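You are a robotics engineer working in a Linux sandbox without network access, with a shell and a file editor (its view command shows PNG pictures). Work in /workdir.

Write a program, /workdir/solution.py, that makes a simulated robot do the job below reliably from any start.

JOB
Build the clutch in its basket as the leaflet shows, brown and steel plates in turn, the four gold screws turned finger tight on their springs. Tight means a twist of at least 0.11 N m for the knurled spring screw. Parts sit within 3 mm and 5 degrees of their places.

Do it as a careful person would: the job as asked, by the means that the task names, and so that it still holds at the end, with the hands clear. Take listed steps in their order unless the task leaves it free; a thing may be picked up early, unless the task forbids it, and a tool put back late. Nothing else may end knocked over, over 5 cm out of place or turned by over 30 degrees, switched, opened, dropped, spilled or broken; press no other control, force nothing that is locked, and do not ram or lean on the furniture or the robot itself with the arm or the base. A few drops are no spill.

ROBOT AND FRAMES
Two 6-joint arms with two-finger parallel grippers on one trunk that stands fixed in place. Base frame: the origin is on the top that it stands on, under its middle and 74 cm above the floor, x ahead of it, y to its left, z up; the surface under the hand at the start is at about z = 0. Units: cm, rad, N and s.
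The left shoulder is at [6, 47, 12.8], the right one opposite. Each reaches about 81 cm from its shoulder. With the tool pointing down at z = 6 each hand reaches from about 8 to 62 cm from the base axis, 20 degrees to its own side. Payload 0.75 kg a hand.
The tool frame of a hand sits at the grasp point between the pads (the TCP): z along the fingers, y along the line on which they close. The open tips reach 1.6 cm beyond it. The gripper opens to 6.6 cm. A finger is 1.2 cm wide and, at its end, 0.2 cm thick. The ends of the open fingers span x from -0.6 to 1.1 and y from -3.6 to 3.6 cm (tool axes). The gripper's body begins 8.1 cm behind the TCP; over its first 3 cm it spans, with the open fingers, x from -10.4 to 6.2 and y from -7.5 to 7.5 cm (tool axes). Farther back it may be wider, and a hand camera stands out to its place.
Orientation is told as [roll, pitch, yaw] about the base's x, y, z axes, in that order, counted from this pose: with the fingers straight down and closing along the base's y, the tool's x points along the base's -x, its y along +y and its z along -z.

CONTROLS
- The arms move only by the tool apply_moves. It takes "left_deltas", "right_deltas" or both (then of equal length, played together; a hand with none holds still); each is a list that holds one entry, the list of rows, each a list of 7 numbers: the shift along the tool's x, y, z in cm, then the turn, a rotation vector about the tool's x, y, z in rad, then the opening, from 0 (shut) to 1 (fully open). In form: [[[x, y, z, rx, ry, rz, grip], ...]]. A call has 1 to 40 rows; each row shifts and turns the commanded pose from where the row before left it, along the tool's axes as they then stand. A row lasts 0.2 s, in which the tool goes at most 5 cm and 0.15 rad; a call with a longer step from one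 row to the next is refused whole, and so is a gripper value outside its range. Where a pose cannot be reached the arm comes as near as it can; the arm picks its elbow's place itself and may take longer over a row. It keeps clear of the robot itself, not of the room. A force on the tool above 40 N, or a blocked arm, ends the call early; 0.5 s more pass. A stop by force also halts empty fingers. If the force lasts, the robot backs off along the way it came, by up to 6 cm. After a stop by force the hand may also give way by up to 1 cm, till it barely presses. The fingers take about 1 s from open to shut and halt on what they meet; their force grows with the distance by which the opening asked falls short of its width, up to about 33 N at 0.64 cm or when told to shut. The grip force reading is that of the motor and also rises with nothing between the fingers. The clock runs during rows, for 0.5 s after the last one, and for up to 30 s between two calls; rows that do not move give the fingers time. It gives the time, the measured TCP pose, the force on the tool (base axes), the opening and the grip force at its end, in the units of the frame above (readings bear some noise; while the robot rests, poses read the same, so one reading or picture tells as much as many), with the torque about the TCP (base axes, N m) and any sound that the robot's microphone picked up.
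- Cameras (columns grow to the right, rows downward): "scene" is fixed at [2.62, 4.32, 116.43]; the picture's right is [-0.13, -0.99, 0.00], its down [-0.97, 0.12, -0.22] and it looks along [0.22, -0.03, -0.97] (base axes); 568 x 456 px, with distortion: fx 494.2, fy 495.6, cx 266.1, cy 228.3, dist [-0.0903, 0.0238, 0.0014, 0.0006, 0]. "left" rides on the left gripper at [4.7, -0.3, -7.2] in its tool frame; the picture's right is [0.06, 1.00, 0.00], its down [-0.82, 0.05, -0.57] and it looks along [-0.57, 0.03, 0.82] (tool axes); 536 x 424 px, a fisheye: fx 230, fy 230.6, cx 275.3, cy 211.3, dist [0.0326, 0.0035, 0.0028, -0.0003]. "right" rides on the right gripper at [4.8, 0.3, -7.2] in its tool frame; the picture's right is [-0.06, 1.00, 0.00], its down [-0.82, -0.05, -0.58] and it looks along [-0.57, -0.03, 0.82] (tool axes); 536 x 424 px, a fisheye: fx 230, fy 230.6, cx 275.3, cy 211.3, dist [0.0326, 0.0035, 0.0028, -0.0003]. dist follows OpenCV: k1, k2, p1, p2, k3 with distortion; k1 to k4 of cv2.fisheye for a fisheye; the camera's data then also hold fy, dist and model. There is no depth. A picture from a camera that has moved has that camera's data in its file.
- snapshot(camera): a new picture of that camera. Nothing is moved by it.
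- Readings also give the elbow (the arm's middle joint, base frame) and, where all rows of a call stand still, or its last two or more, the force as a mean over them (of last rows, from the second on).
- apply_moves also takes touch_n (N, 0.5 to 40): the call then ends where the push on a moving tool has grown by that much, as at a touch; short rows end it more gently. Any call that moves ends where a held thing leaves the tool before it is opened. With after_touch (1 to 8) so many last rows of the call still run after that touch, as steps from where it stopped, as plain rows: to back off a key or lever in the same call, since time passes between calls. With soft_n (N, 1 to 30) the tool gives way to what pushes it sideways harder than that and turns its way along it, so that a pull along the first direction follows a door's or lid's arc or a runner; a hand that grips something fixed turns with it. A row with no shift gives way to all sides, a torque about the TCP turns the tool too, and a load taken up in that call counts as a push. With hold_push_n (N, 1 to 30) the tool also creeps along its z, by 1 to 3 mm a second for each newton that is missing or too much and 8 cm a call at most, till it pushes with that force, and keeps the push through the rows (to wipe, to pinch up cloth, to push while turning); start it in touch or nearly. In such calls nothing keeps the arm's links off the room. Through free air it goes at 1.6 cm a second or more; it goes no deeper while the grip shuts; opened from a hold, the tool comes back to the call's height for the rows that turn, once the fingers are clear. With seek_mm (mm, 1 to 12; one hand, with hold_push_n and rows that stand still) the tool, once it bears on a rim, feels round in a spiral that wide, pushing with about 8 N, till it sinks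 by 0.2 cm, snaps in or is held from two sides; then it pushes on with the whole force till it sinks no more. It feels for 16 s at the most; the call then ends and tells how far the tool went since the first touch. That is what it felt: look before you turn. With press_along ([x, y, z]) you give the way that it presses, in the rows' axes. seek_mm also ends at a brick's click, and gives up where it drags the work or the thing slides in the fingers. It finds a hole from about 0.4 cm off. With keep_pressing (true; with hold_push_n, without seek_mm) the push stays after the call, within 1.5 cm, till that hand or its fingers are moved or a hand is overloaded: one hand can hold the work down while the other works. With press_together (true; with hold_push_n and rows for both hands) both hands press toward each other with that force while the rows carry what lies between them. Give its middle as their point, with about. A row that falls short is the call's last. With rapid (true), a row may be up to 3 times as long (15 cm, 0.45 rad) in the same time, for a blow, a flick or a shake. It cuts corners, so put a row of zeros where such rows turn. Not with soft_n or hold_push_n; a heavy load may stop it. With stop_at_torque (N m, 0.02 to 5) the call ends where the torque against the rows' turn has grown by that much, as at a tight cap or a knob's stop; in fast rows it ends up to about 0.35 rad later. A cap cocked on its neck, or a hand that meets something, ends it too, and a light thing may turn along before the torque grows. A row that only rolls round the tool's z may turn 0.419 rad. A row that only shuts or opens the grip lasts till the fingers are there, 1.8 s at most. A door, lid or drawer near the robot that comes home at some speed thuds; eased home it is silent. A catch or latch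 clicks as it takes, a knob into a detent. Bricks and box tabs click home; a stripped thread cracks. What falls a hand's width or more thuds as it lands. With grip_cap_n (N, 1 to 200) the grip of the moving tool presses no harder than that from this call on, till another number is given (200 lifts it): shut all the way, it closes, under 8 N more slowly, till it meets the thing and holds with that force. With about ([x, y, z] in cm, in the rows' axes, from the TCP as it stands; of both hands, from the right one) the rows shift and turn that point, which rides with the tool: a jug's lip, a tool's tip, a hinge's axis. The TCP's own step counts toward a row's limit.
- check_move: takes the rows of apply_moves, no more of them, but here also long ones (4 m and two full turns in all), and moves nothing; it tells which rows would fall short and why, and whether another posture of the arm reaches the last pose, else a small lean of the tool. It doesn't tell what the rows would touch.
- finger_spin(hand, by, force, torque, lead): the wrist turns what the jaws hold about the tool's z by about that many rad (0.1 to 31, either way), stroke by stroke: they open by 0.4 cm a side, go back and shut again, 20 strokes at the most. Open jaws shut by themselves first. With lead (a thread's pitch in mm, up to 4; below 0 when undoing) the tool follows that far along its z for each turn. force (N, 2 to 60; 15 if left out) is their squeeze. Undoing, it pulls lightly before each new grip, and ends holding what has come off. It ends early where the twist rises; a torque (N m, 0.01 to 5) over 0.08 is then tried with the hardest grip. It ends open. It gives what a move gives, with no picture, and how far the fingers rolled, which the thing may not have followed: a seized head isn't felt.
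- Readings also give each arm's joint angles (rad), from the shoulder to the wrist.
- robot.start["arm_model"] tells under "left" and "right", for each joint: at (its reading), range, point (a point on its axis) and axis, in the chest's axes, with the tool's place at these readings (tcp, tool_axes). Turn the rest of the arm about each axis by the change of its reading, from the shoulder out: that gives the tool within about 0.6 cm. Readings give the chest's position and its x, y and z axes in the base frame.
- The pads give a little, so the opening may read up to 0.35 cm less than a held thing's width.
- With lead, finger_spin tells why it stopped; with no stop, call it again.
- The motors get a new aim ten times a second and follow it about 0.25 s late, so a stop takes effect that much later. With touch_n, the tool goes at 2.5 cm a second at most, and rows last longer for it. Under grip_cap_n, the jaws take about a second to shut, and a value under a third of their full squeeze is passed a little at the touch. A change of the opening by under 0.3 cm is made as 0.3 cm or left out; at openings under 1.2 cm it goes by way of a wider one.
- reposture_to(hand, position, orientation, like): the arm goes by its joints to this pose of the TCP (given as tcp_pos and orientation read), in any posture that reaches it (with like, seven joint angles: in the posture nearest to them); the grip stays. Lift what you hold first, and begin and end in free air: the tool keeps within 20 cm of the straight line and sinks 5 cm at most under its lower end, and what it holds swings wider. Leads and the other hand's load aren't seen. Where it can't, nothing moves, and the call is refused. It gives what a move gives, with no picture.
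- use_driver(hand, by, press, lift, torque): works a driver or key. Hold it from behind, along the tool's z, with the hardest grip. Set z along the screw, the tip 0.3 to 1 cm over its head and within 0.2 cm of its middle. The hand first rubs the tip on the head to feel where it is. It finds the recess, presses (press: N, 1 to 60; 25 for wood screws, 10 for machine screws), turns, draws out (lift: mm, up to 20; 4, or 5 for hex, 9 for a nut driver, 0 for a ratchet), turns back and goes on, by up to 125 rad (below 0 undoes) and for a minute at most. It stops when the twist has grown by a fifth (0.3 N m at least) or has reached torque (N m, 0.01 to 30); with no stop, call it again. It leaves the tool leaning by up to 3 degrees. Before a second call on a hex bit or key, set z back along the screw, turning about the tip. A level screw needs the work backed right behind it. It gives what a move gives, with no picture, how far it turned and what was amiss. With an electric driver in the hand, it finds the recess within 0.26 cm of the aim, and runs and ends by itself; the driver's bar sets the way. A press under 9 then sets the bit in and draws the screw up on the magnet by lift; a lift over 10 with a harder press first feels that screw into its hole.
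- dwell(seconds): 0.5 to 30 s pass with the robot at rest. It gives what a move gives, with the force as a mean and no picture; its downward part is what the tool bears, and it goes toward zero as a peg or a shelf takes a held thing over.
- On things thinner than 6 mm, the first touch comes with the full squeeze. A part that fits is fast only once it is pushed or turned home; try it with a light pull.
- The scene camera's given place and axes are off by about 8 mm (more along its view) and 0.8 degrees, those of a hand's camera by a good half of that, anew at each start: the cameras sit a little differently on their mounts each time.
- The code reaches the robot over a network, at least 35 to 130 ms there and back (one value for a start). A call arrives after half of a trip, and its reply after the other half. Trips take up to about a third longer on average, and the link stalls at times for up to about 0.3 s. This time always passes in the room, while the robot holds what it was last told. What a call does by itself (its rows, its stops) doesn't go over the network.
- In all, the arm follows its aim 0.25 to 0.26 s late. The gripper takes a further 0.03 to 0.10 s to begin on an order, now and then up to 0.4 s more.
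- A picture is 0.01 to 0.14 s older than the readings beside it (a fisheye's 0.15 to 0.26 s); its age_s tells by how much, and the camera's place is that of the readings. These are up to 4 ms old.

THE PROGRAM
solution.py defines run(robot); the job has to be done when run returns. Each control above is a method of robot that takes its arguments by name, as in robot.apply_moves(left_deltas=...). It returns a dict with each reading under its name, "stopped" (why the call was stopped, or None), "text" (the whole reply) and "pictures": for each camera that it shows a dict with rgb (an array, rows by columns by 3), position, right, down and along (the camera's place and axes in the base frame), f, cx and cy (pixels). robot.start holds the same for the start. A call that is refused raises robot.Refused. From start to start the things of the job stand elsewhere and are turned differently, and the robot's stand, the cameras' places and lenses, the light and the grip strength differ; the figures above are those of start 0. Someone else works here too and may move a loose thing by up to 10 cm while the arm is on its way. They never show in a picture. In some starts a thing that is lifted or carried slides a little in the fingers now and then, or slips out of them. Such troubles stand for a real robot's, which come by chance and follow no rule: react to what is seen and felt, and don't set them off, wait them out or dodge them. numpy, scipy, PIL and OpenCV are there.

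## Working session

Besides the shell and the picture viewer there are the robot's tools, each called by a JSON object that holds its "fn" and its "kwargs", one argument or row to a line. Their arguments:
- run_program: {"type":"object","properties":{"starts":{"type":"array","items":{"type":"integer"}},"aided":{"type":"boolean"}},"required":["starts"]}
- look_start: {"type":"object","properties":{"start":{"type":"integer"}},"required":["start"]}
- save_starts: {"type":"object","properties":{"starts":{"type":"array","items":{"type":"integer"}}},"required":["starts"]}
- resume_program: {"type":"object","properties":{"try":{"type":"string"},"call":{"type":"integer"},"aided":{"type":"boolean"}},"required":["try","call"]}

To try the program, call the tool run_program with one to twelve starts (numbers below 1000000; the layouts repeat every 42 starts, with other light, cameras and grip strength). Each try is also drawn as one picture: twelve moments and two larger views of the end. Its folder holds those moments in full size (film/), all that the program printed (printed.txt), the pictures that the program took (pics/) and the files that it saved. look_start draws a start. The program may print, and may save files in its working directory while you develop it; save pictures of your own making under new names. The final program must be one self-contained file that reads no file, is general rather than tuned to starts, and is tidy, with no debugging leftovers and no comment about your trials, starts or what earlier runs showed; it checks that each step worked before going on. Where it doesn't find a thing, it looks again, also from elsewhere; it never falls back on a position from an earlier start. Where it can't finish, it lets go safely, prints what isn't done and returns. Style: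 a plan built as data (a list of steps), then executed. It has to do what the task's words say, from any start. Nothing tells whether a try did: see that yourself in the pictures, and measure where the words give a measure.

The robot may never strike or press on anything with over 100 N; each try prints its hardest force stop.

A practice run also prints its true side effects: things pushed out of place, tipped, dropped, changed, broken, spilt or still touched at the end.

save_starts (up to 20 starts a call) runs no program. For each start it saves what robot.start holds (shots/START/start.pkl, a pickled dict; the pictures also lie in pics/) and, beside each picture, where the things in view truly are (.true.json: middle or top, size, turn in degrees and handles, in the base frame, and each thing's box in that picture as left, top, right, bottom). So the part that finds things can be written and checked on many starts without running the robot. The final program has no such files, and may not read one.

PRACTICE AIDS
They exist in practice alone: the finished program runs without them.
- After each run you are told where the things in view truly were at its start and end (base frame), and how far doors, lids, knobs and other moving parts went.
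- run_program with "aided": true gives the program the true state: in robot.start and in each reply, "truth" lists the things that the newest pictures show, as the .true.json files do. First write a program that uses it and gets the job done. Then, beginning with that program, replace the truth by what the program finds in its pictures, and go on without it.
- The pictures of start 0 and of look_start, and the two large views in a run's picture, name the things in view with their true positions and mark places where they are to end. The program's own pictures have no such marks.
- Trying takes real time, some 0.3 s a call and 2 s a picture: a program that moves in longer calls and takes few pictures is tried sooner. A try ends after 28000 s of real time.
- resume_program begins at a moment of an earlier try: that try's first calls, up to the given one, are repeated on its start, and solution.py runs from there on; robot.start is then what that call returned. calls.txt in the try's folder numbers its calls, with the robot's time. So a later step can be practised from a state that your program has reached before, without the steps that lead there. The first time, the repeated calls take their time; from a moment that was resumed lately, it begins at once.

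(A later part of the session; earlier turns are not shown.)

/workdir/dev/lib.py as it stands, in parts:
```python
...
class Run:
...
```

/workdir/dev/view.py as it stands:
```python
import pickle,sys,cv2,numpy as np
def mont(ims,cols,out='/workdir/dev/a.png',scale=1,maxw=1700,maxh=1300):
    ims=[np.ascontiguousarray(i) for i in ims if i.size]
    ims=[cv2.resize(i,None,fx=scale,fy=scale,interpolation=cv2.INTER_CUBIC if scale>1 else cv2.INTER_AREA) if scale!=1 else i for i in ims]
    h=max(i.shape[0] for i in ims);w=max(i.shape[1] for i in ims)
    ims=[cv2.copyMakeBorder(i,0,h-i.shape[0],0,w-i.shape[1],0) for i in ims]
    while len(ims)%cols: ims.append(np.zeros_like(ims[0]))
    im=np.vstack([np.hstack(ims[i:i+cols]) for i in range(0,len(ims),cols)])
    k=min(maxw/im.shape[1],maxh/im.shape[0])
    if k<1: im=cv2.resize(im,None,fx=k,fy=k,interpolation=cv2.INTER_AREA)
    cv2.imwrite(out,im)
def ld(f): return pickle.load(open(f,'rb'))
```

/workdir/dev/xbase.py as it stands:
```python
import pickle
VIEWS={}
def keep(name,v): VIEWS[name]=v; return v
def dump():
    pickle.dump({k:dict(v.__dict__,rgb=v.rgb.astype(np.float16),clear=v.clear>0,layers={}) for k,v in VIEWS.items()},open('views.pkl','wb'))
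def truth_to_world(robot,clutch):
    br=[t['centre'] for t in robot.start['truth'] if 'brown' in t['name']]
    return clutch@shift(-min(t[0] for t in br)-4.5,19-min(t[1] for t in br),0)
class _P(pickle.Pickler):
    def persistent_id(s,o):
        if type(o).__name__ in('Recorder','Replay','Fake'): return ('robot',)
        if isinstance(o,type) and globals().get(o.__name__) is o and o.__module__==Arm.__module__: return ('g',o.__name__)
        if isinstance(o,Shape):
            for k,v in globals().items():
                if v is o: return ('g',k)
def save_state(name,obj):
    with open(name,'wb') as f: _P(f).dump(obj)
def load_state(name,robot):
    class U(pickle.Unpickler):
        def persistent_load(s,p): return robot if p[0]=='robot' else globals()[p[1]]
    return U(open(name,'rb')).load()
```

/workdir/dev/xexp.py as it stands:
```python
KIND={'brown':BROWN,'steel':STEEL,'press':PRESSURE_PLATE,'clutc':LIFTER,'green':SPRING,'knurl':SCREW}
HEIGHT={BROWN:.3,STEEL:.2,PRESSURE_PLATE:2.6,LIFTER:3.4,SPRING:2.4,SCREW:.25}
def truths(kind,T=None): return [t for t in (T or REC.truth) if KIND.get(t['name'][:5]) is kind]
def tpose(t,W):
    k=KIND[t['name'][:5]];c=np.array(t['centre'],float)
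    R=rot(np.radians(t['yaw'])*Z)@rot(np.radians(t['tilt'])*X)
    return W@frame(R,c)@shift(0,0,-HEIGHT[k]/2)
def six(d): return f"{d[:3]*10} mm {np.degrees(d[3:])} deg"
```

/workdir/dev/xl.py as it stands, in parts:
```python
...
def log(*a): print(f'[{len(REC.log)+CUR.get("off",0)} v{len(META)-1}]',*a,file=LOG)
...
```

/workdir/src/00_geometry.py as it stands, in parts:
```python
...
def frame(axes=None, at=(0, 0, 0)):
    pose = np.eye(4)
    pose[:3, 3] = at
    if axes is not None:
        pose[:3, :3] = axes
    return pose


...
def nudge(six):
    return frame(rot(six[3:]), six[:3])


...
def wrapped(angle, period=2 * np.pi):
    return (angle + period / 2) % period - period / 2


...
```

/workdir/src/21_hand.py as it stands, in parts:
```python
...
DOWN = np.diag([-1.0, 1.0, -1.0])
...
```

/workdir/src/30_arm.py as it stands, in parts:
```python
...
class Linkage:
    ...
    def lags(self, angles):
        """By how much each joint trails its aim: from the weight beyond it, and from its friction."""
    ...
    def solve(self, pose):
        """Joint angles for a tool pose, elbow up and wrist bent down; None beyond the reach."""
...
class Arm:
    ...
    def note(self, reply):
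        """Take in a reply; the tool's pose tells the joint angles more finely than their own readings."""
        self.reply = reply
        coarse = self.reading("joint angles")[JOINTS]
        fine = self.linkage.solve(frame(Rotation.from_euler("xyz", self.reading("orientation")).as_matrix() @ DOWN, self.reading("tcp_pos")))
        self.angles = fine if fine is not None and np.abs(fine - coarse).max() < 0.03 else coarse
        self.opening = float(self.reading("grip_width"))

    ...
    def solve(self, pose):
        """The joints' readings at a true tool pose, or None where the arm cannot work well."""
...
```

```bash
cd /workdir; sed -n '/===== screw 2/,/===== tightening screw 2/p' runs/027_start6/log.txt | cut -c1-190; cat src/60_planning.py
```

```text
[707 v178] ===== screw 2 t 1210.2 cpu 62
[712 v180] locate screw [ 30.1 -17.4   1.3] score 0.71 truth err [-0.9 -0.9 -2.9] tilt 96/37 yaw -75
[712 v180] route 1.7 direct
[712 v180] PICK screw right [ 30.1 -17.4   1.3] slope 0.35 upper True table False open 3.2
[715 v181] spot (-0.0 0.7 0.1 mm|-0.0 -0.1 0.0) 0.46 n61 truth err [-1.  -0.2 -3. ] tilt 96/37 yaw -75
[721 v181] grasp right w 1.74 of 1.62 miss (-0.0 0.3 -0.1 mm|-1.3 0.6 0.2)
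[723 v182] hold (-0.0 0.3 -0.0 mm|0.2 5.4 -0.1) w 1.74 [9] max 0.61 n67 truth err [-1.8  0.1 -3.4] tilt 95/32 yaw -92
[723 v182] INSERT right slope 0.20
[725 v183] hold (-2.0 0.1 3.0 mm|-0.7 -25.4 0.3) w 1.74 [162] max 0.65 n66 truth err [-0.  -0.2  1.2] tilt 64/25 yaw 165
[725 v183]  clutch (-0.1 0.3 -0.3 mm|-0.0 0.0 0.1) 0.86 n199 part at (2.7 1.6 136.4 mm|-5.5 -24.1 0.7)
[732 v184] hold (0.8 -0.0 -0.4 mm|-0.0 -5.6 -0.0) w 1.74 [9] max 0.71 n73 truth err [ 0.9 -0.4  2.1] tilt 40/7 yaw 171
[732 v184]  clutch (0.1 0.9 0.1 mm|-0.1 -0.0 0.0) 0.90 n163 part at (0.6 -0.1 105.8 mm|-2.2 -6.2 0.2)
[739 v185] hold (0.0 0.0 -0.6 mm|0.6 4.4 -0.5) w 1.74 [9] max 0.67 n75 truth err [0.9 0.6 0.8] tilt 35/3 yaw 172
[739 v185]  clutch (-0.0 0.7 0.2 mm|-0.2 0.0 -0.1) 0.87 n147 part at (-0.5 -0.2 106.5 mm|0.1 3.4 0.1)
[746 v186] hold (0.1 0.0 0.3 mm|0.1 -4.8 -0.1) w 1.74 [9] max 0.64 n75 truth err [0.4 0.  1.4] tilt 39/6 yaw 171
[746 v186]  clutch (-0.1 0.8 0.2 mm|-0.1 0.1 0.0) 0.91 n161 part at (0.0 0.4 108.0 mm|-1.5 -5.5 0.2)
[750 v187] hold (-0.3 0.0 -0.1 mm|0.3 5.0 -0.2) w 1.74 [162] max 0.64 n75 truth err [ 0.4 -0.4  1.2] tilt 34/4 yaw 172
[750 v187]  clutch (0.2 0.5 0.2 mm|-0.2 -0.0 -0.1) 0.89 n141 part at (-0.7 0.1 106.9 mm|0.6 4.4 0.2)
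[757 v188] hold (0.3 -0.0 0.0 mm|-1.3 -4.0 1.1) w 1.74 [9] max 0.63 n75 truth err [ 0.9 -0.3  1.8] tilt 39/5 yaw 171
[757 v188]  clutch (-0.1 0.6 0.1 mm|-0.2 -0.0 -0.0) 0.90 n156 part at (-0.5 -0.1 107.5 mm|0.4 -5.0 0.1)
[764 v189] hold (-0.4 -0.0 0.5 mm|0.4 -2.3 -0.4) w 1.74 [9] max 0.63 n75 truth err [ 0.1 -0.9  1.4] tilt 35/3 yaw 171
[764 v189]  clutch (0.0 0.4 0.0 mm|-0.2 0.0 -0.1) 0.91 n149 part at (0.7 0.3 106.2 mm|-1.1 -3.1 -0.5)
[770 v189] TROUBLE the screw sits badly in the fingers in ['pass_on', 'g', 'insert', 'g', 'lower'] [9] max 0.63 n75
[773 v189] PUT DOWN at [11.7  0.5  1. ] lean 1.69
[775 v190] hold (-0.2 0.0 0.2 mm|0.3 0.5 -0.2) w 1.74 [9] max 0.64 n75 truth err [-0.  -0.7  2.2] tilt 128/96 yaw 18
[779 v190] TROUBLE the right arm was stopped: stopped in row 7 (right hand): the force on the tool passed its limit at 46 N (the readings are from after the stop); the commanded pose is now 
[783 v190] PUT DOWN at [15.   0.6  1. ] lean 1.69
[785 v191] hold (-0.2 0.0 -0.0 mm|-0.4 1.3 0.4) w 1.74 [9] max 0.61 n75 truth err [-0.8  0.   2.7] tilt 128/96 yaw -12
[786 v191] TROUBLE the right arm was stopped: stopped in row 7 (right hand): the force on the tool passed its limit at 45 N (the readings are from after the stop); the commanded pose is now 
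[790 v191] PUT DOWN at [15.   3.   1.1] lean 0.00
[792 v192] hold (0.3 -0.0 -0.6 mm|0.2 0.9 -0.2) w 1.74 [9] max 0.64 n75 truth err [-0.3  0.4  1.1] tilt 33/1 yaw -142
[803 v194] locate screw [ 42.1 -21.6   0.9] score 0.97 truth err [0.7 0.1 1.8] tilt 180/180 yaw -80
[803 v194] route 8.4 hand_to_hand
[803 v194] PICK screw right [ 42.1 -21.6   0.9] slope 0.01 upper False table False open 2.2
[806 v195] spot (-0.1 0.4 0.5 mm|0.4 0.1 0.0) 0.86 n79 truth err [1.1 0.2 1.3] tilt 180/179 yaw -80
[811 v195] grasp right w 0.38 of 0.58 miss (-1.7 0.0 -1.3 mm|0.2 0.1 -0.0)
[813 v196] hold (-0.1 0.4 0.6 mm|0.9 0.9 0.4) w 0.38 [9] max 0.78 n64 truth err [0.9 0.2 1.7] tilt 180/179 yaw -80
[813 v196] HAND OVER at [20. 10. 24.] axis [-0.7  0.7  0. ]
[815 v197] hold (1.0 -0.5 -1.8 mm|-3.4 1.8 -0.5) w 0.38 [9] max 0.82 n66 truth err [-0.7  2.6  1. ] tilt 91/93 yaw 43
[819 v198] spot (1.1 -0.2 -0.9 mm|0.0 0.8 -0.0) 0.77 n62 truth err [0.1 0.3 1.6] tilt 91/92 yaw 43
[821 v199] spot (-0.2 -0.0 -0.5 mm|0.6 -0.1 0.0) 0.74 n62 truth err [0.5 0.  1.5] tilt 91/93 yaw 43
[826 v199] grasp left w 1.45 of 1.62 miss (-0.8 0.2 0.1 mm|0.4 -0.5 -0.1)
[832 v200] hold (0.4 0.0 -0.3 mm|0.7 -0.6 -0.0) w 1.45 [9] max 0.91 n55 truth err [ 0.4 -0.4 -0.4] tilt 91/94 yaw 43
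[832 v200] INSERT left slope 0.03
[834 v201] hold (-0.1 -0.1 0.2 mm|0.2 0.5 0.1) w 1.45 [9] max 0.89 n55 truth err [ 1.4 -1.3  0.8] tilt 2/1 yaw -162
[834 v201]  clutch (0.4 -0.3 -0.4 mm|0.0 0.0 -0.0) 0.93 n177 part at (-0.1 0.0 126.0 mm|-0.7 -0.7 -0.1)
[841 v202] hold (-0.2 0.1 0.1 mm|-0.9 -1.2 -0.0) w 1.45 [9] max 0.74 n54 truth err [ 1.2 -0.2  0.7] tilt 3/1 yaw -162
[841 v202]  clutch (0.6 -0.3 -0.4 mm|0.0 0.0 -0.1) 0.88 n158 part at (0.5 0.1 108.8 mm|0.4 1.3 0.1)
[848 v203] hold (0.0 -0.0 -0.1 mm|-0.2 0.1 0.0) w 1.45 [9] max 0.83 n54 truth err [ 0.9 -0.5  1. ] tilt 3/1 yaw -162
[848 v203]  clutch (0.8 -0.3 -0.3 mm|-0.1 -0.1 -0.0) 0.93 n155 part at (0.3 -0.4 107.1 mm|0.3 1.5 0.1)
[851 v203] press (-0.7 0.0 1.9 mm|-0.1 -1.3 0.2) None
[852 v204] hold (-0.3 -0.1 1.1 mm|-0.5 -0.3 -0.1) w 1.45 [9] max 0.85 n54 truth err [ 0.8 -0.8  0.3] tilt 0/1 yaw -164
[852 v204]  clutch (0.6 -0.2 -0.3 mm|0.0 0.0 -0.1) 0.93 n139 part at (0.2 -0.6 99.3 mm|-1.4 -0.1 -0.2)
[852 v204] lowered True
[858 v205]  clutch (0.2 -0.1 -0.1 mm|0.1 0.1 0.0) 0.89 n211
[858 v205] settled (-0.2 -0.3 0.2 mm|-0.4 0.6 -0.0) 0.81 0.79 n63 truth err [-0.3 -0.3  0.3] tilt 0/1 yaw -164
[858 v205] ===== tightening screw 2 t 1485.7 cpu 78
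# ---------------------------------------------------------------- choosing grips and routes

APPROACH, LET_GO, HOVER, OVER_ALL = 3.5, 0.7, 0.5, 11.2
STROKE, THREAD, AROUND_HEAD = 5.2, 0.1, 3.0


@dataclass(eq=False)
class Insert:
    """Put a part in: its origin's place in the clutch, the height at which it meets its guide, heights to let go at."""
    name: str
    part: Part
    seat: tuple
    entry: float
    releases: tuple
    play: float
    slant: float = 0.95
    slack: float = 0.3

    def at(self, z):
        return shift(*self.seat[:2], z)

    @property
    def over(self):
        return OVER_ALL - self.part.lowest(np.eye(4))


@dataclass(eq=False)
class Tighten:
    """Turn the screw on a post down to a height, until it takes more than a twist."""
    name: str
    post: tuple
    tight: float
    twist: float

    def at(self, z):
        return shift(*self.post, z)


@dataclass
class Take:
    arm: Arm
    grip: Grip
    pose: np.ndarray
    opening: float


def cheapest(options, surcharge, most=np.inf):
    """Of (cost, choice) pairs, the best once surcharge(choice), a costly (cost, result), is added."""
    best = (np.inf, None)
    for count, (cost, choice) in enumerate(sorted(options, key=lambda option: option[0])):
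        if cost + 0.25 >= best[0] or count >= most:
            break
        more, result = surcharge(choice)
        if cost + more < best[0]:
            best = (cost + more, result)
    return best


def slope(tool):
    return np.pi - lean(tool)


def backed(tool, by):
    return tool @ shift(0, 0, -by)


class Planner(Lookout):
    """Each method gives the cost of the best way and that way; the cost is infinite where there is none."""

    def crowding(self, arm, tool, opening, skip=None, on_table=False, wanted=0.6):
        """What it costs that the hand comes near to things."""
        angles = arm.solve(tool)
        if angles is None:
            return np.inf
        balls = (fingers(opening) + HAND_BODY).moved(tool) + Balls.at(arm.linkage.forearm(angles), 5.5).moved(arm.foot)
        gaps = self.world.gaps(balls, skip).min(1)[int(on_table):]
        return np.inf if gaps.min() < wanted / 15 else 3 * np.sum(ramp(gaps, wanted, 0) ** 2)

    def awkwardness(self, arm, tool, steepest=1.0):
        return arm.strain(tool) + 2 * slope(tool) ** 2 + self.noise() if slope(tool) < steepest else np.inf

    def placing(self, arm, step, grip_pose, width, turns=None):
        """The turn of the part in its seat, and the height at which to let go."""
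        def tool(turn, z):
            return self.world.clutch.pose @ step.at(z) @ turn @ grip_pose

        def surcharge(turn):
            way_down = arm.strain(tool(turn, step.over)) / 3 + self.crowding(arm, tool(turn, step.entry + 1.5), width)
            heights = [(way_down + 0.7 * k, z) for k, z in enumerate(step.releases)]
            return cheapest(heights, lambda z: (self.crowding(arm, tool(turn, z), width + LET_GO), (turn, z)))

        return cheapest([(self.awkwardness(arm, tool(turn, step.entry), step.slant), turn) for turn in turns or step.part.symmetries], surcharge)

    def taking(self, thing, onward):
        """How to pick a thing up; onward(arm, grip) is the cost of what is to follow."""
        onward = cache(onward)

        def surcharge(take):
            tool = thing.pose @ take.pose

            def nearness(opening):
                costs = (self.crowding(take.arm, backed(tool, back), opening, thing, take.grip.on_table) / (1 + back) for back in (0, 1.2, APPROACH))
                return sum(costs), replace(take, opening=opening)

            if take.grip.on_table and carry(tool, TIP)[2] > 0.25:
                return np.inf, None
            cost, best = cheapest([(cost, take.grip.width + gap) for cost, gap in ((0, 1.6), (0.8, 1.0), (3, 0.6))], nearness)
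            return (cost + onward(take.arm, take.grip) if best else cost), best

        arms = [arm for arm in self.arms if arm.range_to(thing.core) < 80]
        takes = [Take(arm, grip, turn @ grip.pose, 0) for arm in arms for grip in thing.shape.grips for turn in thing.shape.symmetries]
        return cheapest([(take.grip.cost + self.awkwardness(take.arm, thing.pose @ take.pose), take) for take in takes], surcharge)

    def final_grips(self, arm, step):
        """The best grips with which an arm can put the part in."""
        grips = sorted((grip for grip in step.part.grips if grip.upper), key=lambda grip: grip.cost)
        costs = ((grip.cost + self.placing(arm, step, grip.pose, grip.width)[0], grip) for grip in grips)
        return sorted(islice((entry for entry in costs if entry[0] < np.inf), 5), key=lambda entry: entry[0])[:2]

    def meeting(self, giver, grip_pose, width, final_grips):
        """Where the giver is to hold out the part, and how the other arm takes it."""
        taker, holding = self.other(giver), (fingers(width + 1) + HAND_BODY).moved(grip_pose)
        takes = []
        for (cost, grip), turn in product(final_grips, np.arange(8) * np.pi / 4):
            pose = yawed(turn + np.arctan2(-grip_pose[0, 1], grip_pose[1, 1])) @ grip.pose
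            hand = fingers(grip.width + 1.8) + HAND_BODY
            gap = min(np.min(holding.distance(hand.moved(backed(pose, back)).centres) - hand.radii) for back in (0, 2))
            if gap > 0.3:
                takes.append((cost + 2 * ramp(gap, 1.0, 0.3), Take(taker, grip, pose, grip.width + 1.8)))

        def room(arm, tool, opening):
            return self.crowding(arm, tool, opening, wanted=6) + self.crowding(arm, backed(tool, 6), opening, wanted=6)

        def surcharge(pose):
            cost, take = cheapest([(cost + taker.strain(pose @ take.pose), take) for cost, take in takes],
                                  lambda take: (room(taker, pose @ take.pose, take.opening), take), 3)
            return cost + room(giver, pose @ grip_pose, width) if take else cost, (pose, take)

        toward = np.sign(taker.shoulder[1]) * np.pi / 2
        turns = [rot((toward + turn) * Z) @ rot((np.pi / 2 - rise) * Y) @ rot(roll * Z)
                 for turn in both_ways(0.4, 0.8) for rise in (0, 0.5, 1.0) for roll in np.arange(8) * np.pi / 4] if takes else []
        poses = [frame(turn, place) for turn in turns for place in lattice((20, 30, 40), (-10, 0, 10), (17, 24)).reshape(-1, 3)]
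        least = min((cost for cost, _ in takes), default=0)
        cost, way = cheapest([(giver.strain(pose @ grip_pose) + 0.06 * pose[2, 3] + (apart(pose, self.world.clutch.pose) < 8) + least + self.noise(), pose)
                              for pose in poses], surcharge, 150)
        return cost - least, way

    def direct(self, step, thing):
        return self.taking(thing, lambda arm, grip: self.placing(arm, step, grip.pose, grip.width)[0] if grip.upper else np.inf)

    def hand_to_hand(self, step, thing):
        if not isinstance(thing.shape, SmallPart):
            return np.inf, None
        final_grips = {arm: self.final_grips(self.other(arm), step) for arm in self.arms}
        onward = {arm: min((cost for cost, _ in grips), default=np.inf) for arm, grips in final_grips.items()}
        return self.taking(thing, lambda arm, grip: np.inf if grip.upper else onward[arm])

    def layings(self, arm, part, grip_pose, width, skip=None):
        """Free places on the table for a held part, the handiest for both arms first."""
        spots = lattice(np.arange(9, 54, 3), np.arange(-42, 43, 3), [0.8]).reshape(-1, 3)
        free = self.world.gaps(Balls.at(spots, part.solids[0].radius + 2), skip)[1:].min(0)
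        options = []
        for rank, stance in enumerate(part.stances):
            posture = min((frame(rot(stance * Y)) @ turn for turn in part.symmetries), key=lambda posture: slope(posture @ grip_pose))
            posture = frame(at=-carry(posture, part.core) * [1, 1, 0] - part.lowest(posture) * Z) @ posture
            if slope(posture @ grip_pose) < 0.95:
                options += [(0.15 * max(each.range_to(spot) for each in self.arms) + 3 * rank + ramp(room, 2, 0) + self.noise(), spot, posture)
                            for spot, room in zip(spots, free) if room > 0]
        used = []
        for _, spot, posture in sorted(options, key=lambda option: option[0]):
            if all(np.linalg.norm(spot - earlier) > 5 for earlier in used):
                poses = [shift(*spot[:2], 0) @ yawed(turn) @ posture for turn in np.arange(12) * np.pi / 6]
                cost, pose = cheapest([(self.awkwardness(arm, pose @ grip_pose), pose) for pose in poses], lambda pose: (
                    sum(self.crowding(arm, backed(shift(0, 0, 0.2) @ pose @ grip_pose, back), width + 1.4, skip, True, 1.5) for back in (0, APPROACH)), pose))
                if cost < 8:
                    used.append(spot)
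                    yield pose

    def laying(self, arm, step, grip_pose, width, skip=None):
        """A place on the table from which the part can go on to its seat."""
        for pose in islice(self.layings(arm, step.part, grip_pose, width, skip), 6):
            thing = Thing(step.part, pose)
            if self.direct(step, thing)[0] < 16 or self.hand_to_hand(step, thing)[0] < 16:
                return pose
        return None

    def by_the_table(self, step, thing):
        return self.taking(thing, lambda arm, grip: np.inf if self.laying(arm, step, grip.pose, grip.width, thing) is None else 0.0)

    def route(self, step, thing):
        """The cost, the kind of route and how to pick the thing up."""
        best = (np.inf, None, None)
        for kind, toll in ((self.direct, 0), (self.hand_to_hand, 8), (self.by_the_table, 14)):
            if toll + 2 < best[0]:
                cost, take = kind(step, thing)
                best = min(best, (cost + toll, kind, take), key=lambda way: way[0])
        return best
```

```bash
cd /workdir; cat > dev/t14.py <<'E'
from lib import *
d,side,a,b=sys.argv[1],sys.argv[2],int(sys.argv[3]),int(sys.argv[4])
R=Run(d);B=load_state(sorted(glob.glob(R.dir+'/state00*'))[0],None);arm=[x for x in B.arms if x.side==side][0];cmd=None
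for i in range(0,b):
    n,k,r=R.log[i]
    if isinstance(r,str) or n=='snapshot': continue
    if n=='reposture_to' and k['hand']==side: cmd=frame(Rotation.from_euler('xyz',k['orientation']).as_matrix()@DOWN,k['position']);rows=np.zeros((0,7))
    elif side+'_deltas' in k and cmd is not None:
        rows=np.array(k[side+'_deltas'][0])
        for row in rows: cmd=cmd@nudge(row[:6])
    else: continue
    if i<a: continue
    arm.note(r);aim=arm.linkage.solve(cmd);lag=wrapped(aim-arm.angles)-arm.linkage.lags(arm.angles)[0]
    print(i,n[:5],len(rows),'q',arm.angles.round(2),'lag',(lag*1000).round().astype(int),'w',arm.opening,[x for x in k if 'deltas' not in x and n[0]=='a'] or '',(r['stopped'] or '')[:60],[l for l in r['text'].split('\n') if not l.startswith(('left_','right_','t:','chest','truth'))][:2] or '')
E
cd dev; python t14.py 027_start19 right 770 815 | cut -c1-230; python t14.py 027_start19 left 203 211 | cut -c1-260
```

```text
770 apply 3 q [0.64 0.52 1.31 1.   1.13 1.89] lag [ 4 -1  0 -2 -2  2] w 0.36   ["right joints allow a turn about the tool's z of: [1.047, -4.887]"]
771 apply 1 q [0.64 0.52 1.3  0.99 1.13 1.89] lag [ 4 -3  4  1 -6  1] w 1.98   ["right joints allow a turn about the tool's z of: [1.047, -4.887]"]
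772 apply 2 q [0.64 0.52 1.3  0.99 1.13 1.89] lag [ 4 -3  4  1 -6  1] w 1.98   ["right joints allow a turn about the tool's z of: [1.047, -4.887]"]
773 apply 8 q [0.54 0.45 1.29 0.97 1.25 1.9 ] lag [  1 -23  12  -4   0  -1] w 1.98   ["right joints allow a turn about the tool's z of: [1.047, -4.887]"]
774 apply 20 q [-0.1  -0.51  2.02 -0.02  1.62  0.01] lag [  3 -20  15  -2  11  -1] w 1.98   ["right joints allow a turn about the tool's z of: [2.967, -2.967]"]
799 apply 1 q [-0.11 -0.52  2.02 -0.02  1.62  0.01] lag [  7 -17  10   2   9   0] w 2.97   ["right joints allow a turn about the tool's z of: [2.967, -2.967]"]
800 apply 32 q [ 1.01  0.36  1.37 -0.02  1.39 -2.6 ] lag [18  5  0  0  3  0] w 2.97   ["right joints allow a turn about the tool's z of: [5.585, -0.349]"]
802 apply 4 q [ 1.01  0.38  1.36  0.    1.39 -2.62] lag [11  2 14 -3  3 10] w 2.97   ["right joints allow a turn about the tool's z of: [5.585, -0.349]"]
803 apply 7 q [ 1.01  0.38  1.41 -0.02  1.33 -2.6 ] lag [ 22 -21  18  -3  -3  14] w 2.97   ["right joints allow a turn about the tool's z of: [5.585, -0.349]"]
804 apply 4 q [ 1.01  0.39  1.41  0.    1.34 -2.61] lag [13  1  6  2 -3  1] w 2.97   ["right joints allow a turn about the tool's z of: [5.585, -0.349]"]
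805 apply 5 q [ 1.    0.39  1.41  0.01  1.33 -2.63] lag [ 13 -24   9  -1   0  12] w 2.97   ["right joints allow a turn about the tool's z of: [5.585, -0.349]"]
806 apply 4 q [ 1.01  0.38  1.42 -0.02  1.32 -2.6 ] lag [ 21 -22  14   0   4  16] w 2.97   ["right joints allow a turn about the tool's z of: [5.585, -0.349]"]
807 apply 4 q [ 1.01  0.38  1.42 -0.    1.33 -2.61] lag [ 14 -20   8   1  -1   4] w 2.97   ["right joints allow a turn about the tool's z of: [5.585, -0.349]"]
808 apply 1 q [ 1.01  0.38  1.42  0.    1.32 -2.61] lag [ 12 -19   8  -2   3   3] w 1.44 ['grip_cap_n']  ["right joints allow a turn about the tool's z of: [5.585, -0.349]"]
809 apply 13 q [ 1.01  0.38  1.41 -0.    1.33  2.57] lag [  3  -4   5 -10  -7  22] w 1.44 ['rapid']  ["right joints allow a turn about the tool's z of: [0.349, -5.585]"]
810 apply 1 q [ 1.    0.39  1.41 -0.01  1.32  2.58] lag [12 -5  5 -6  3 16] w 3.03   ["right joints allow a turn about the tool's z of: [0.349, -5.585]"]
811 apply 13 q [ 0.98  0.39  1.4   0.01  1.32 -2.63] lag [14 -2 12 -4  0  4] w 3.03 ['rapid']  ["right joints allow a turn about the tool's z of: [5.585, -0.349]"]
812 apply 5 q [ 1.    0.39  1.4  -0.02  1.33 -2.61] lag [ 20 -17  17  -2   1  14] w 3.03   ["right joints allow a turn about the tool's z of: [5.585, -0.349]"]
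813 apply 3 q [ 1.01  0.39  1.41 -0.02  1.33 -2.6 ] lag [ 21 -22  21   0  -5  12] w 3.03   ["right joints allow a turn about the tool's z of: [5.585, -0.349]"]
814 apply 4 q [ 1.01  0.39  1.41  0.01  1.33 -2.62] lag [13  3  7 -1  4  9] w 3.03   ["right joints allow a turn about the tool's z of: [5.585, -0.349]"]
204 apply 3 q [ 1.15  0.86  0.68 -0.16  1.51 -1.98] lag [  0  -3  28   0 -17   0] w 1.89   ["left joints allow a turn about the tool's z of: [1.047, -4.887]"]
205 apply 1 q [ 1.15  0.86  0.68 -0.16  1.51 -1.97] lag [  0  -6  32   0 -19  -1] w 2.58   ["left joints allow a turn about the tool's z of: [1.047, -4.887]"]
206 apply 2 q [ 1.15  0.86  0.68 -0.16  1.51 -1.97] lag [  0  -6  34   0 -20   0] w 2.58   ["left joints allow a turn about the tool's z of: [1.047, -4.887]"]
207 apply 9 q [ 1.15  0.96  0.33 -0.16  1.75 -2.01] lag [  1 -23  73   0 -36   2] w 2.58   ["left joints allow a turn about the tool's z of: [1.047, -5.061]"]
208 apply 4 q [ 1.15  0.98  0.25 -0.16  1.82 -2.02] lag [ -1 -57  87   3 -38   3] w 2.58   ["left joints allow a turn about the tool's z of: [1.047, -5.061]"]
210 repos 0 q [ 1.15  0.97  0.29 -0.16  1.79 -2.02] lag [  0  17 -36   0  23   0] w 2.58   
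```

```bash
cd /workdir; cat > dev/t15.py <<'E'
from lib import *
rec=[]
for d in sorted(glob.glob('/workdir/runs/'+sys.argv[1]+'*')):
    R=Run(d.split('/')[-1]);B=load_state(sorted(glob.glob(R.dir+'/state00*'))[0],None)
    for arm in B.arms:
        side=arm.side;cmd=None;q=None
        for i,(n,k,r) in enumerate(R.log):
            if isinstance(r,str) or n=='snapshot': continue
            if n=='reposture_to' and k['hand']==side: cmd=frame(Rotation.from_euler('xyz',k['orientation']).as_matrix()@DOWN,k['position']);age=far=0;arm.note(r);q=arm.angles;continue
            if side+'_deltas' not in k or cmd is None: continue
            rows=np.array(k[side+'_deltas'][0])
            for row in rows: cmd=cmd@nudge(row[:6])
            arm.note(r);dq=arm.angles-q;q=arm.angles
            if r['stopped'] or 'hold_push_n' in k: cmd=None;continue
            if np.abs(rows[:,:6]).sum()==0: continue
            age+=1;far+=np.abs(dq).max()>.3
            aim=arm.linkage.solve(cmd)
            if aim is None: continue
            sag,fr=arm.linkage.lags(q);res=wrapped(aim-q)-sag-fr*np.sign(dq);res[np.abs(dq)<.002]=np.nan
            if 'rapid' not in k and np.abs(dq).max()<.3: rec.append((age,far,q[2],*res*1000,len(rec) and 0,hash(d+side)%1000))
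A=np.array(rec);pickle.dump(A,open('lagres.pkl','wb'))
def st(m,name): print(name,m.sum(),'mean',np.nanmean(A[m,3:9],0).round(1),'rms',np.sqrt(np.nanmean(A[m,3:9]**2,0)).round(1))
for lo,hi in((1,1),(2,3),(4,8),(9,20),(21,50),(51,999)): st((A[:,0]>=lo)&(A[:,0]<=hi),f'age {lo}-{hi}')
for lo,hi in((0,0),(1,1),(2,3),(4,8),(9,99)): st((A[:,1]>=lo)&(A[:,1]<=hi),f'far {lo}-{hi}')
for u in np.unique(A[:,-1]): st((A[:,-1]==u)&(A[:,1]==0),f'arm {u:.0f} near')
E
cd dev; python t15.py 027 2>&1 | grep -v -i "warn\|nanmean"; sed -n 1,164p ../src/55_lookout.py
```

```text
age 1-1 55 mean [-6.6 -0.2  1.8 -1.6 -0.9  2.2] rms [6.6 5.3 6.5 5.3 4.6 4.6]
age 2-3 60 mean [-0.9  4.  -0.4 -0.8  0.6  0.2] rms [ 1.4 12.2  5.9  4.1  5.2  3.6]
age 4-8 196 mean [-0.2 -0.8  1.1 -0.2  0.4  0.2] rms [4.5 4.2 9.3 3.6 5.1 4. ]
age 9-20 337 mean [ 0.1 -1.8  2.2  0.2  1.  -0.4] rms [ 6.6  5.9 10.4  3.3  6.8  4.6]
age 21-50 917 mean [ 0.5 -2.   2.4  0.2  0.2 -0.2] rms [ 3.4  7.2 12.2  3.3  6.4  4.4]
age 51-999 1455 mean [ 2.6 -3.1  4.4 -0.6 -0.4  0.7] rms [11.   9.6 17.3  4.2  8.3  6.5]
far 0-0 262 mean [-0.1  1.1  1.  -0.2 -0.1  0.3] rms [2.5 8.6 8.8 3.5 5.4 3.3]
far 1-1 164 mean [-0.4 -0.5 -0.2  0.1  0.1  0.1] rms [ 5.5  5.5 10.   3.5  5.3  3.8]
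far 2-3 173 mean [-0.6 -0.7  1.1 -0.2  1.9 -0.2] rms [ 3.8  5.3 11.8  3.7  7.2  3.9]
far 4-8 280 mean [ 0.4 -2.9  4.8  0.3  0.1 -0.4] rms [ 7.1  8.  11.4  3.2  7.3  4.6]
far 9-99 2141 mean [ 2.  -2.7  3.7 -0.4 -0.1  0.4] rms [ 9.5  8.7 15.8  3.9  7.7  6. ]
arm 333 near 44 mean [ 0.1 -1.6  2.3 -1.1 -1.4  2. ] rms [1.3 2.6 5.7 2.6 4.2 3.5]
arm 336 near 49 mean [-6.6  0.3 -1.3 -0.8  0.4 -1.2] rms [ 6.6  9.4 11.3  2.8  6.1  2.7]
arm 343 near 39 mean [ 2.3  0.   5.3 -0.9 -0.7  0.4] rms [ 2.6  4.3 10.4  5.6  5.7  4. ]
arm 374 near 65 mean [ 0.3  0.6  2.8  1.3  0.3 -0.1] rms [0.3 8.3 9.6 3.2 5.6 2.7]
arm 445 near 10 mean [ nan  6.1  1.2 -1.7 -1.4 -2. ] rms [ nan 12.7  4.3  3.2  4.2  4.4]
arm 464 near 8 mean [ nan  2.1  3.4  4.7 -3.7 -4.9] rms [nan 5.4 6.1 4.7 5.5 5.1]
arm 617 near 8 mean [ nan -3.   0.5  1.1 -0.6  1.9] rms [nan 3.1 3.8 2.1 4.3 4.1]
arm 855 near 8 mean [ nan 17.2 -8.3 -5.1  5.8  1. ] rms [ nan 20.9  8.5  5.2  6.1  1. ]
arm 881 near 7 mean [ nan  5.9 -1.4  3.6  0.4  1.4] rms [ nan 17.3  7.3  3.6  5.8  3.7]
arm 938 near 6 mean [ nan  0.5 -1.2 -2.8 -1.9 -0.5] rms [nan 3.4 4.7 3.3 2.1 3.5]
arm 962 near 12 mean [ nan  4.9 -4.4 -0.6  2.4  2. ] rms [ nan 12.6  6.7  1.6  5.7  2.2]
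arm 978 near 6 mean [ nan  9.6 -6.1  nan  2.9 -0.3] rms [ nan 16.   6.6  nan  6.   0.3]
# ---------------------------------------------------------------- looking about

class Lookout(Rig):
    """Finds out where the arms truly are and what lies where."""

    def __init__(self, robot, parts):
        super().__init__(robot, parts)
        self.setbacks = 0

    def noise(self):
        """Added to costs, so that after a setback another way is tried."""
        return 0.7 * min(self.setbacks, 4) * self.dice.random()

    def use(self, arm):
        self.park(self.other(arm))

    def free_postures(self, arm, poses, room):
        postures = [arm.solve(pose) for pose in poses if arm.strain(pose) < 2.5]
        return [angles for angles, gap in zip(postures, self.room_at(arm, postures)) if gap > room] if postures else []

    def look_from(self, arm, angles):
        self.travel(arm, arm.tool_at(angles))
        return arm.look()

    def first_views(self):
        yield [arm.view_from(self.robot.start["pictures"][arm.side]) for arm in self.arms]
        for arm in self.arms:
            self.use(arm)
            for place in lattice((32, 24), np.sign(arm.shoulder[1]) * np.array([0, -10, 12]), [0]).reshape(-1, 3):
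                poses = [arm.look_pose(place, arm.bearing(place), slant, 34) for slant in (0.3, 0.5, 0.7)]
                yield [self.look_from(arm, angles) for angles in self.free_postures(arm, poses, 2)[:1]]

    def find_the_clutch(self):
        self.world.keep_out(11, 48)
        for views in self.first_views():
            fits = [fit for view in views for fit in find_clutch(view)]
            if fits:
                pose = max(fits, key=lambda fit: fit.support).pose
                self.world.clutch = Thing(CLUTCH, shift(*pose[:2, 3], 0) @ yawed(heading(pose)))
                self.world.keep_out(8, pose[0, 3] + 20)
                return
        raise Trouble("the clutch basket is nowhere to be seen")

    def calibrate(self, arm, clutch_known):
        """Look at the clutch from all sides, and learn the arm's errors from where it appears."""
        clutch = self.world.clutch
        middle = carry(clutch.pose, 3 * Z)
        poses = [arm.look_pose(middle, arm.bearing(middle) + turn, slant, distance, aside) for slant in (0.2, 0.45, 0, 0.75, -0.3)
                 for turn in both_ways(0.8, 1.6, 2.5) for distance in (28, 24) for aside in both_ways(0.3)]
        postures = self.free_postures(arm, poses, 4.5)
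        views, sightings = [], []
        for angles in varied(postures, 8) + varied(postures[1::2], 8):
            view = self.look_from(arm, angles)
            fit = fit_clutch_roughly(view, clutch.pose)
            if fit.support > 0.68 and fit.count > 200 and abs(difference(clutch.pose, fit.pose)[5]) < 0.4:
                views.append(view)
                sightings.append(Sighting.of(view, fit))
                clutch.pose, misfit = calibrate(arm, sightings, clutch.pose, clutch_known)
                if len(sightings) >= 8 and misfit < 1.5:
                    break
        else:
            if len(sightings) < 5 or misfit > 3:
                raise Trouble(f"the {arm.side} camera does not show the clutch well enough")
        for view in views:
            view.tool, view.pose = arm.tool_at(view.angles), arm.tool_at(view.angles) @ arm.mount
        arm.white = white_balance(views, clutch)
        if not clutch_known:
            clutch.pose = max((clutch.pose, clutch.pose @ yawed(np.pi / 2)),
                              key=lambda pose: fit_edges(views, outline_of(CLUTCH), pose, [0.1] * 3 + [0.005] * 3, (2, 1.5)).support)

    def survey(self, arm):
        """Pictures that show the arm's part of the table, each place from several sides."""
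        cells = lattice(np.arange(1, 72, 3), np.arange(-63, 64, 3), [1]).reshape(-1, 3)
        own, foreign = (np.hypot(*(cells - each.shoulder)[:, :2].T) for each in (arm, self.other(arm)))
        cells = cells[(own > 11) & (own < 70) & (own < foreign + 8)]
        inward = -np.sign(arm.shoulder[1])
        poses = [frame(hand_axes(inward * bearing + turn, slant), arm.shoulder * [1, 1, 0] + rot(inward * bearing * Z) @ [reach, 0, height])
                 for bearing in np.arange(-0.7, 1.5, 0.3) for reach, height in ((18, 22), (28, 22), (38, 22), (47, 19), (42, 32))
                 for turn in both_ways(0.9, 1.8) for slant in (0.15, 0.5)]
        postures = self.free_postures(arm, poses, 3)
        eye, worth = arm.look(), []
        for angles in postures:
            eye.tool, eye.pose = arm.tool_at(angles), arm.tool_at(angles) @ arm.mount
            distance = np.linalg.norm(cells - eye.eye, axis=1)
            worth.append(eye.sees(cells) * ramp(distance, 52, 32) * ramp(eye.eye[2] / distance, 0.45, 0.7))
        lack, chosen = np.full(len(cells), 2.6), []
        while len(chosen) < 11:
            gains = np.minimum(worth, lack) @ lack
            gains[chosen] = 0
            if gains.max() < 0.04 * len(cells):
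                break
            chosen.append(int(gains.argmax()))
            lack = np.maximum(lack - worth[chosen[-1]], 0)
        return [self.look_from(arm, angles) for angles in varied([postures[k] for k in chosen], len(chosen))]

    def close_views(self, thing, arm=None, count=2, distance=None):
        """Pictures of a thing from close by and from different sides."""
        arm = arm or min(self.arms, key=lambda arm: arm.range_to(thing.core))
        self.use(arm)
        near = distance or (17 if isinstance(thing.shape, SmallPart) else 23)
        options = []
        for turn, slant, farther in lattice(np.linspace(-np.pi, np.pi, 12, endpoint=False), (0.15, 0.4, 0.65, 0.9), (0, 4, 9)).reshape(-1, 3):
            pose = arm.look_pose(thing.core, arm.bearing(thing.core) + turn, slant, near + farther)
            cost = arm.strain(pose) + 0.2 * farther + 2 * abs(slant - 0.4) + 0.2 * abs(turn) + self.noise()
            if np.isfinite(cost):
                options.append((cost, arm.solve(pose), (pose @ arm.mount)[:3, 3]))
        rooms = self.room_at(arm, [angles for _, angles, _ in options]) if options else []
        options = [(cost + 6 * np.mean(~unhidden(eye, thing.rims, self.world.besides(thing))), angles, unit(eye - thing.core))
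                   for (cost, angles, eye), room in zip(options, rooms) if room > 2.5]
        views = []
        while options and len(views) < count:
            _, angles, side = min(options, key=lambda option: option[0])
            views.append(self.look_from(arm, angles))
            options = [(cost + 12 * max(0, 0.6 - np.linalg.norm(other - side)), later, other) for cost, later, other in options if later is not angles]
        if not views:
            raise Trouble(f"the {thing.shape.name} cannot be looked at")
        return views

    def note_parts(self, views, low, high, parts):
        """Add to the loose things those missing parts that the pictures show."""
        world = self.world
        charts = [Chart(views, low, high, z) for z in (1.3, 0.3, 2.2)]
        for part in parts:
            world.loose += find_parts(views, part, charts, world.things, world.missing(part), world.mirages[part])

    def look_over(self):
        """Calibrate both arms and find everything on the table."""
        world, views = self.world, []
        self.find_the_clutch()
        for rank, arm in enumerate(sorted(self.arms, key=lambda arm: arm.range_to(world.clutch.pose[:3, 3]))):
            self.use(arm)
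            self.calibrate(arm, rank > 0)
            views += self.survey(arm)
        for shape, z in ((LEAFLET, 0.3), (REST, 1.3), (RACK, 2.2)):
            world.fixtures += find_fixtures(views, shape, Chart(views, *TABLE, z), world.standing)
        if any(thing.shape is LEAFLET for thing in world.fixtures):
            world.forbidden.pop()
        self.note_parts(views, *TABLE, PARTS)

    def search(self, part):
        """Look the whole table over again for a part."""
        views = []
        for arm in self.arms:
            self.use(arm)
            views += self.survey(arm)
        self.note_parts(views, *TABLE, [part])
        self.world.mirages[part].clear()

    def search_near(self, part, place):
        """Look for a part that has gone from a place."""
        views = self.close_views(Thing(part, frame(at=place * [1, 1, 0])), count=4, distance=30)
        self.note_parts(views, place[:2] - 15, place[:2] + 15, [part])

    def examine(self, thing):
        """Measure a loose thing's pose from close by; tells whether it is still there."""
        others = self.world.besides(thing)
        pose, score = locate(self.close_views(thing), thing.shape, thing.pose, others)
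        if score > 0.55 - 0.03 * self.setbacks and not is_taken(Thing(thing.shape, pose), others):
            thing.pose = pose
            return True
        self.world.loose.remove(thing)
        self.world.mirages[thing.shape].append(frame(at=thing.core))
        self.search_near(thing.shape, thing.core)
        return False
```

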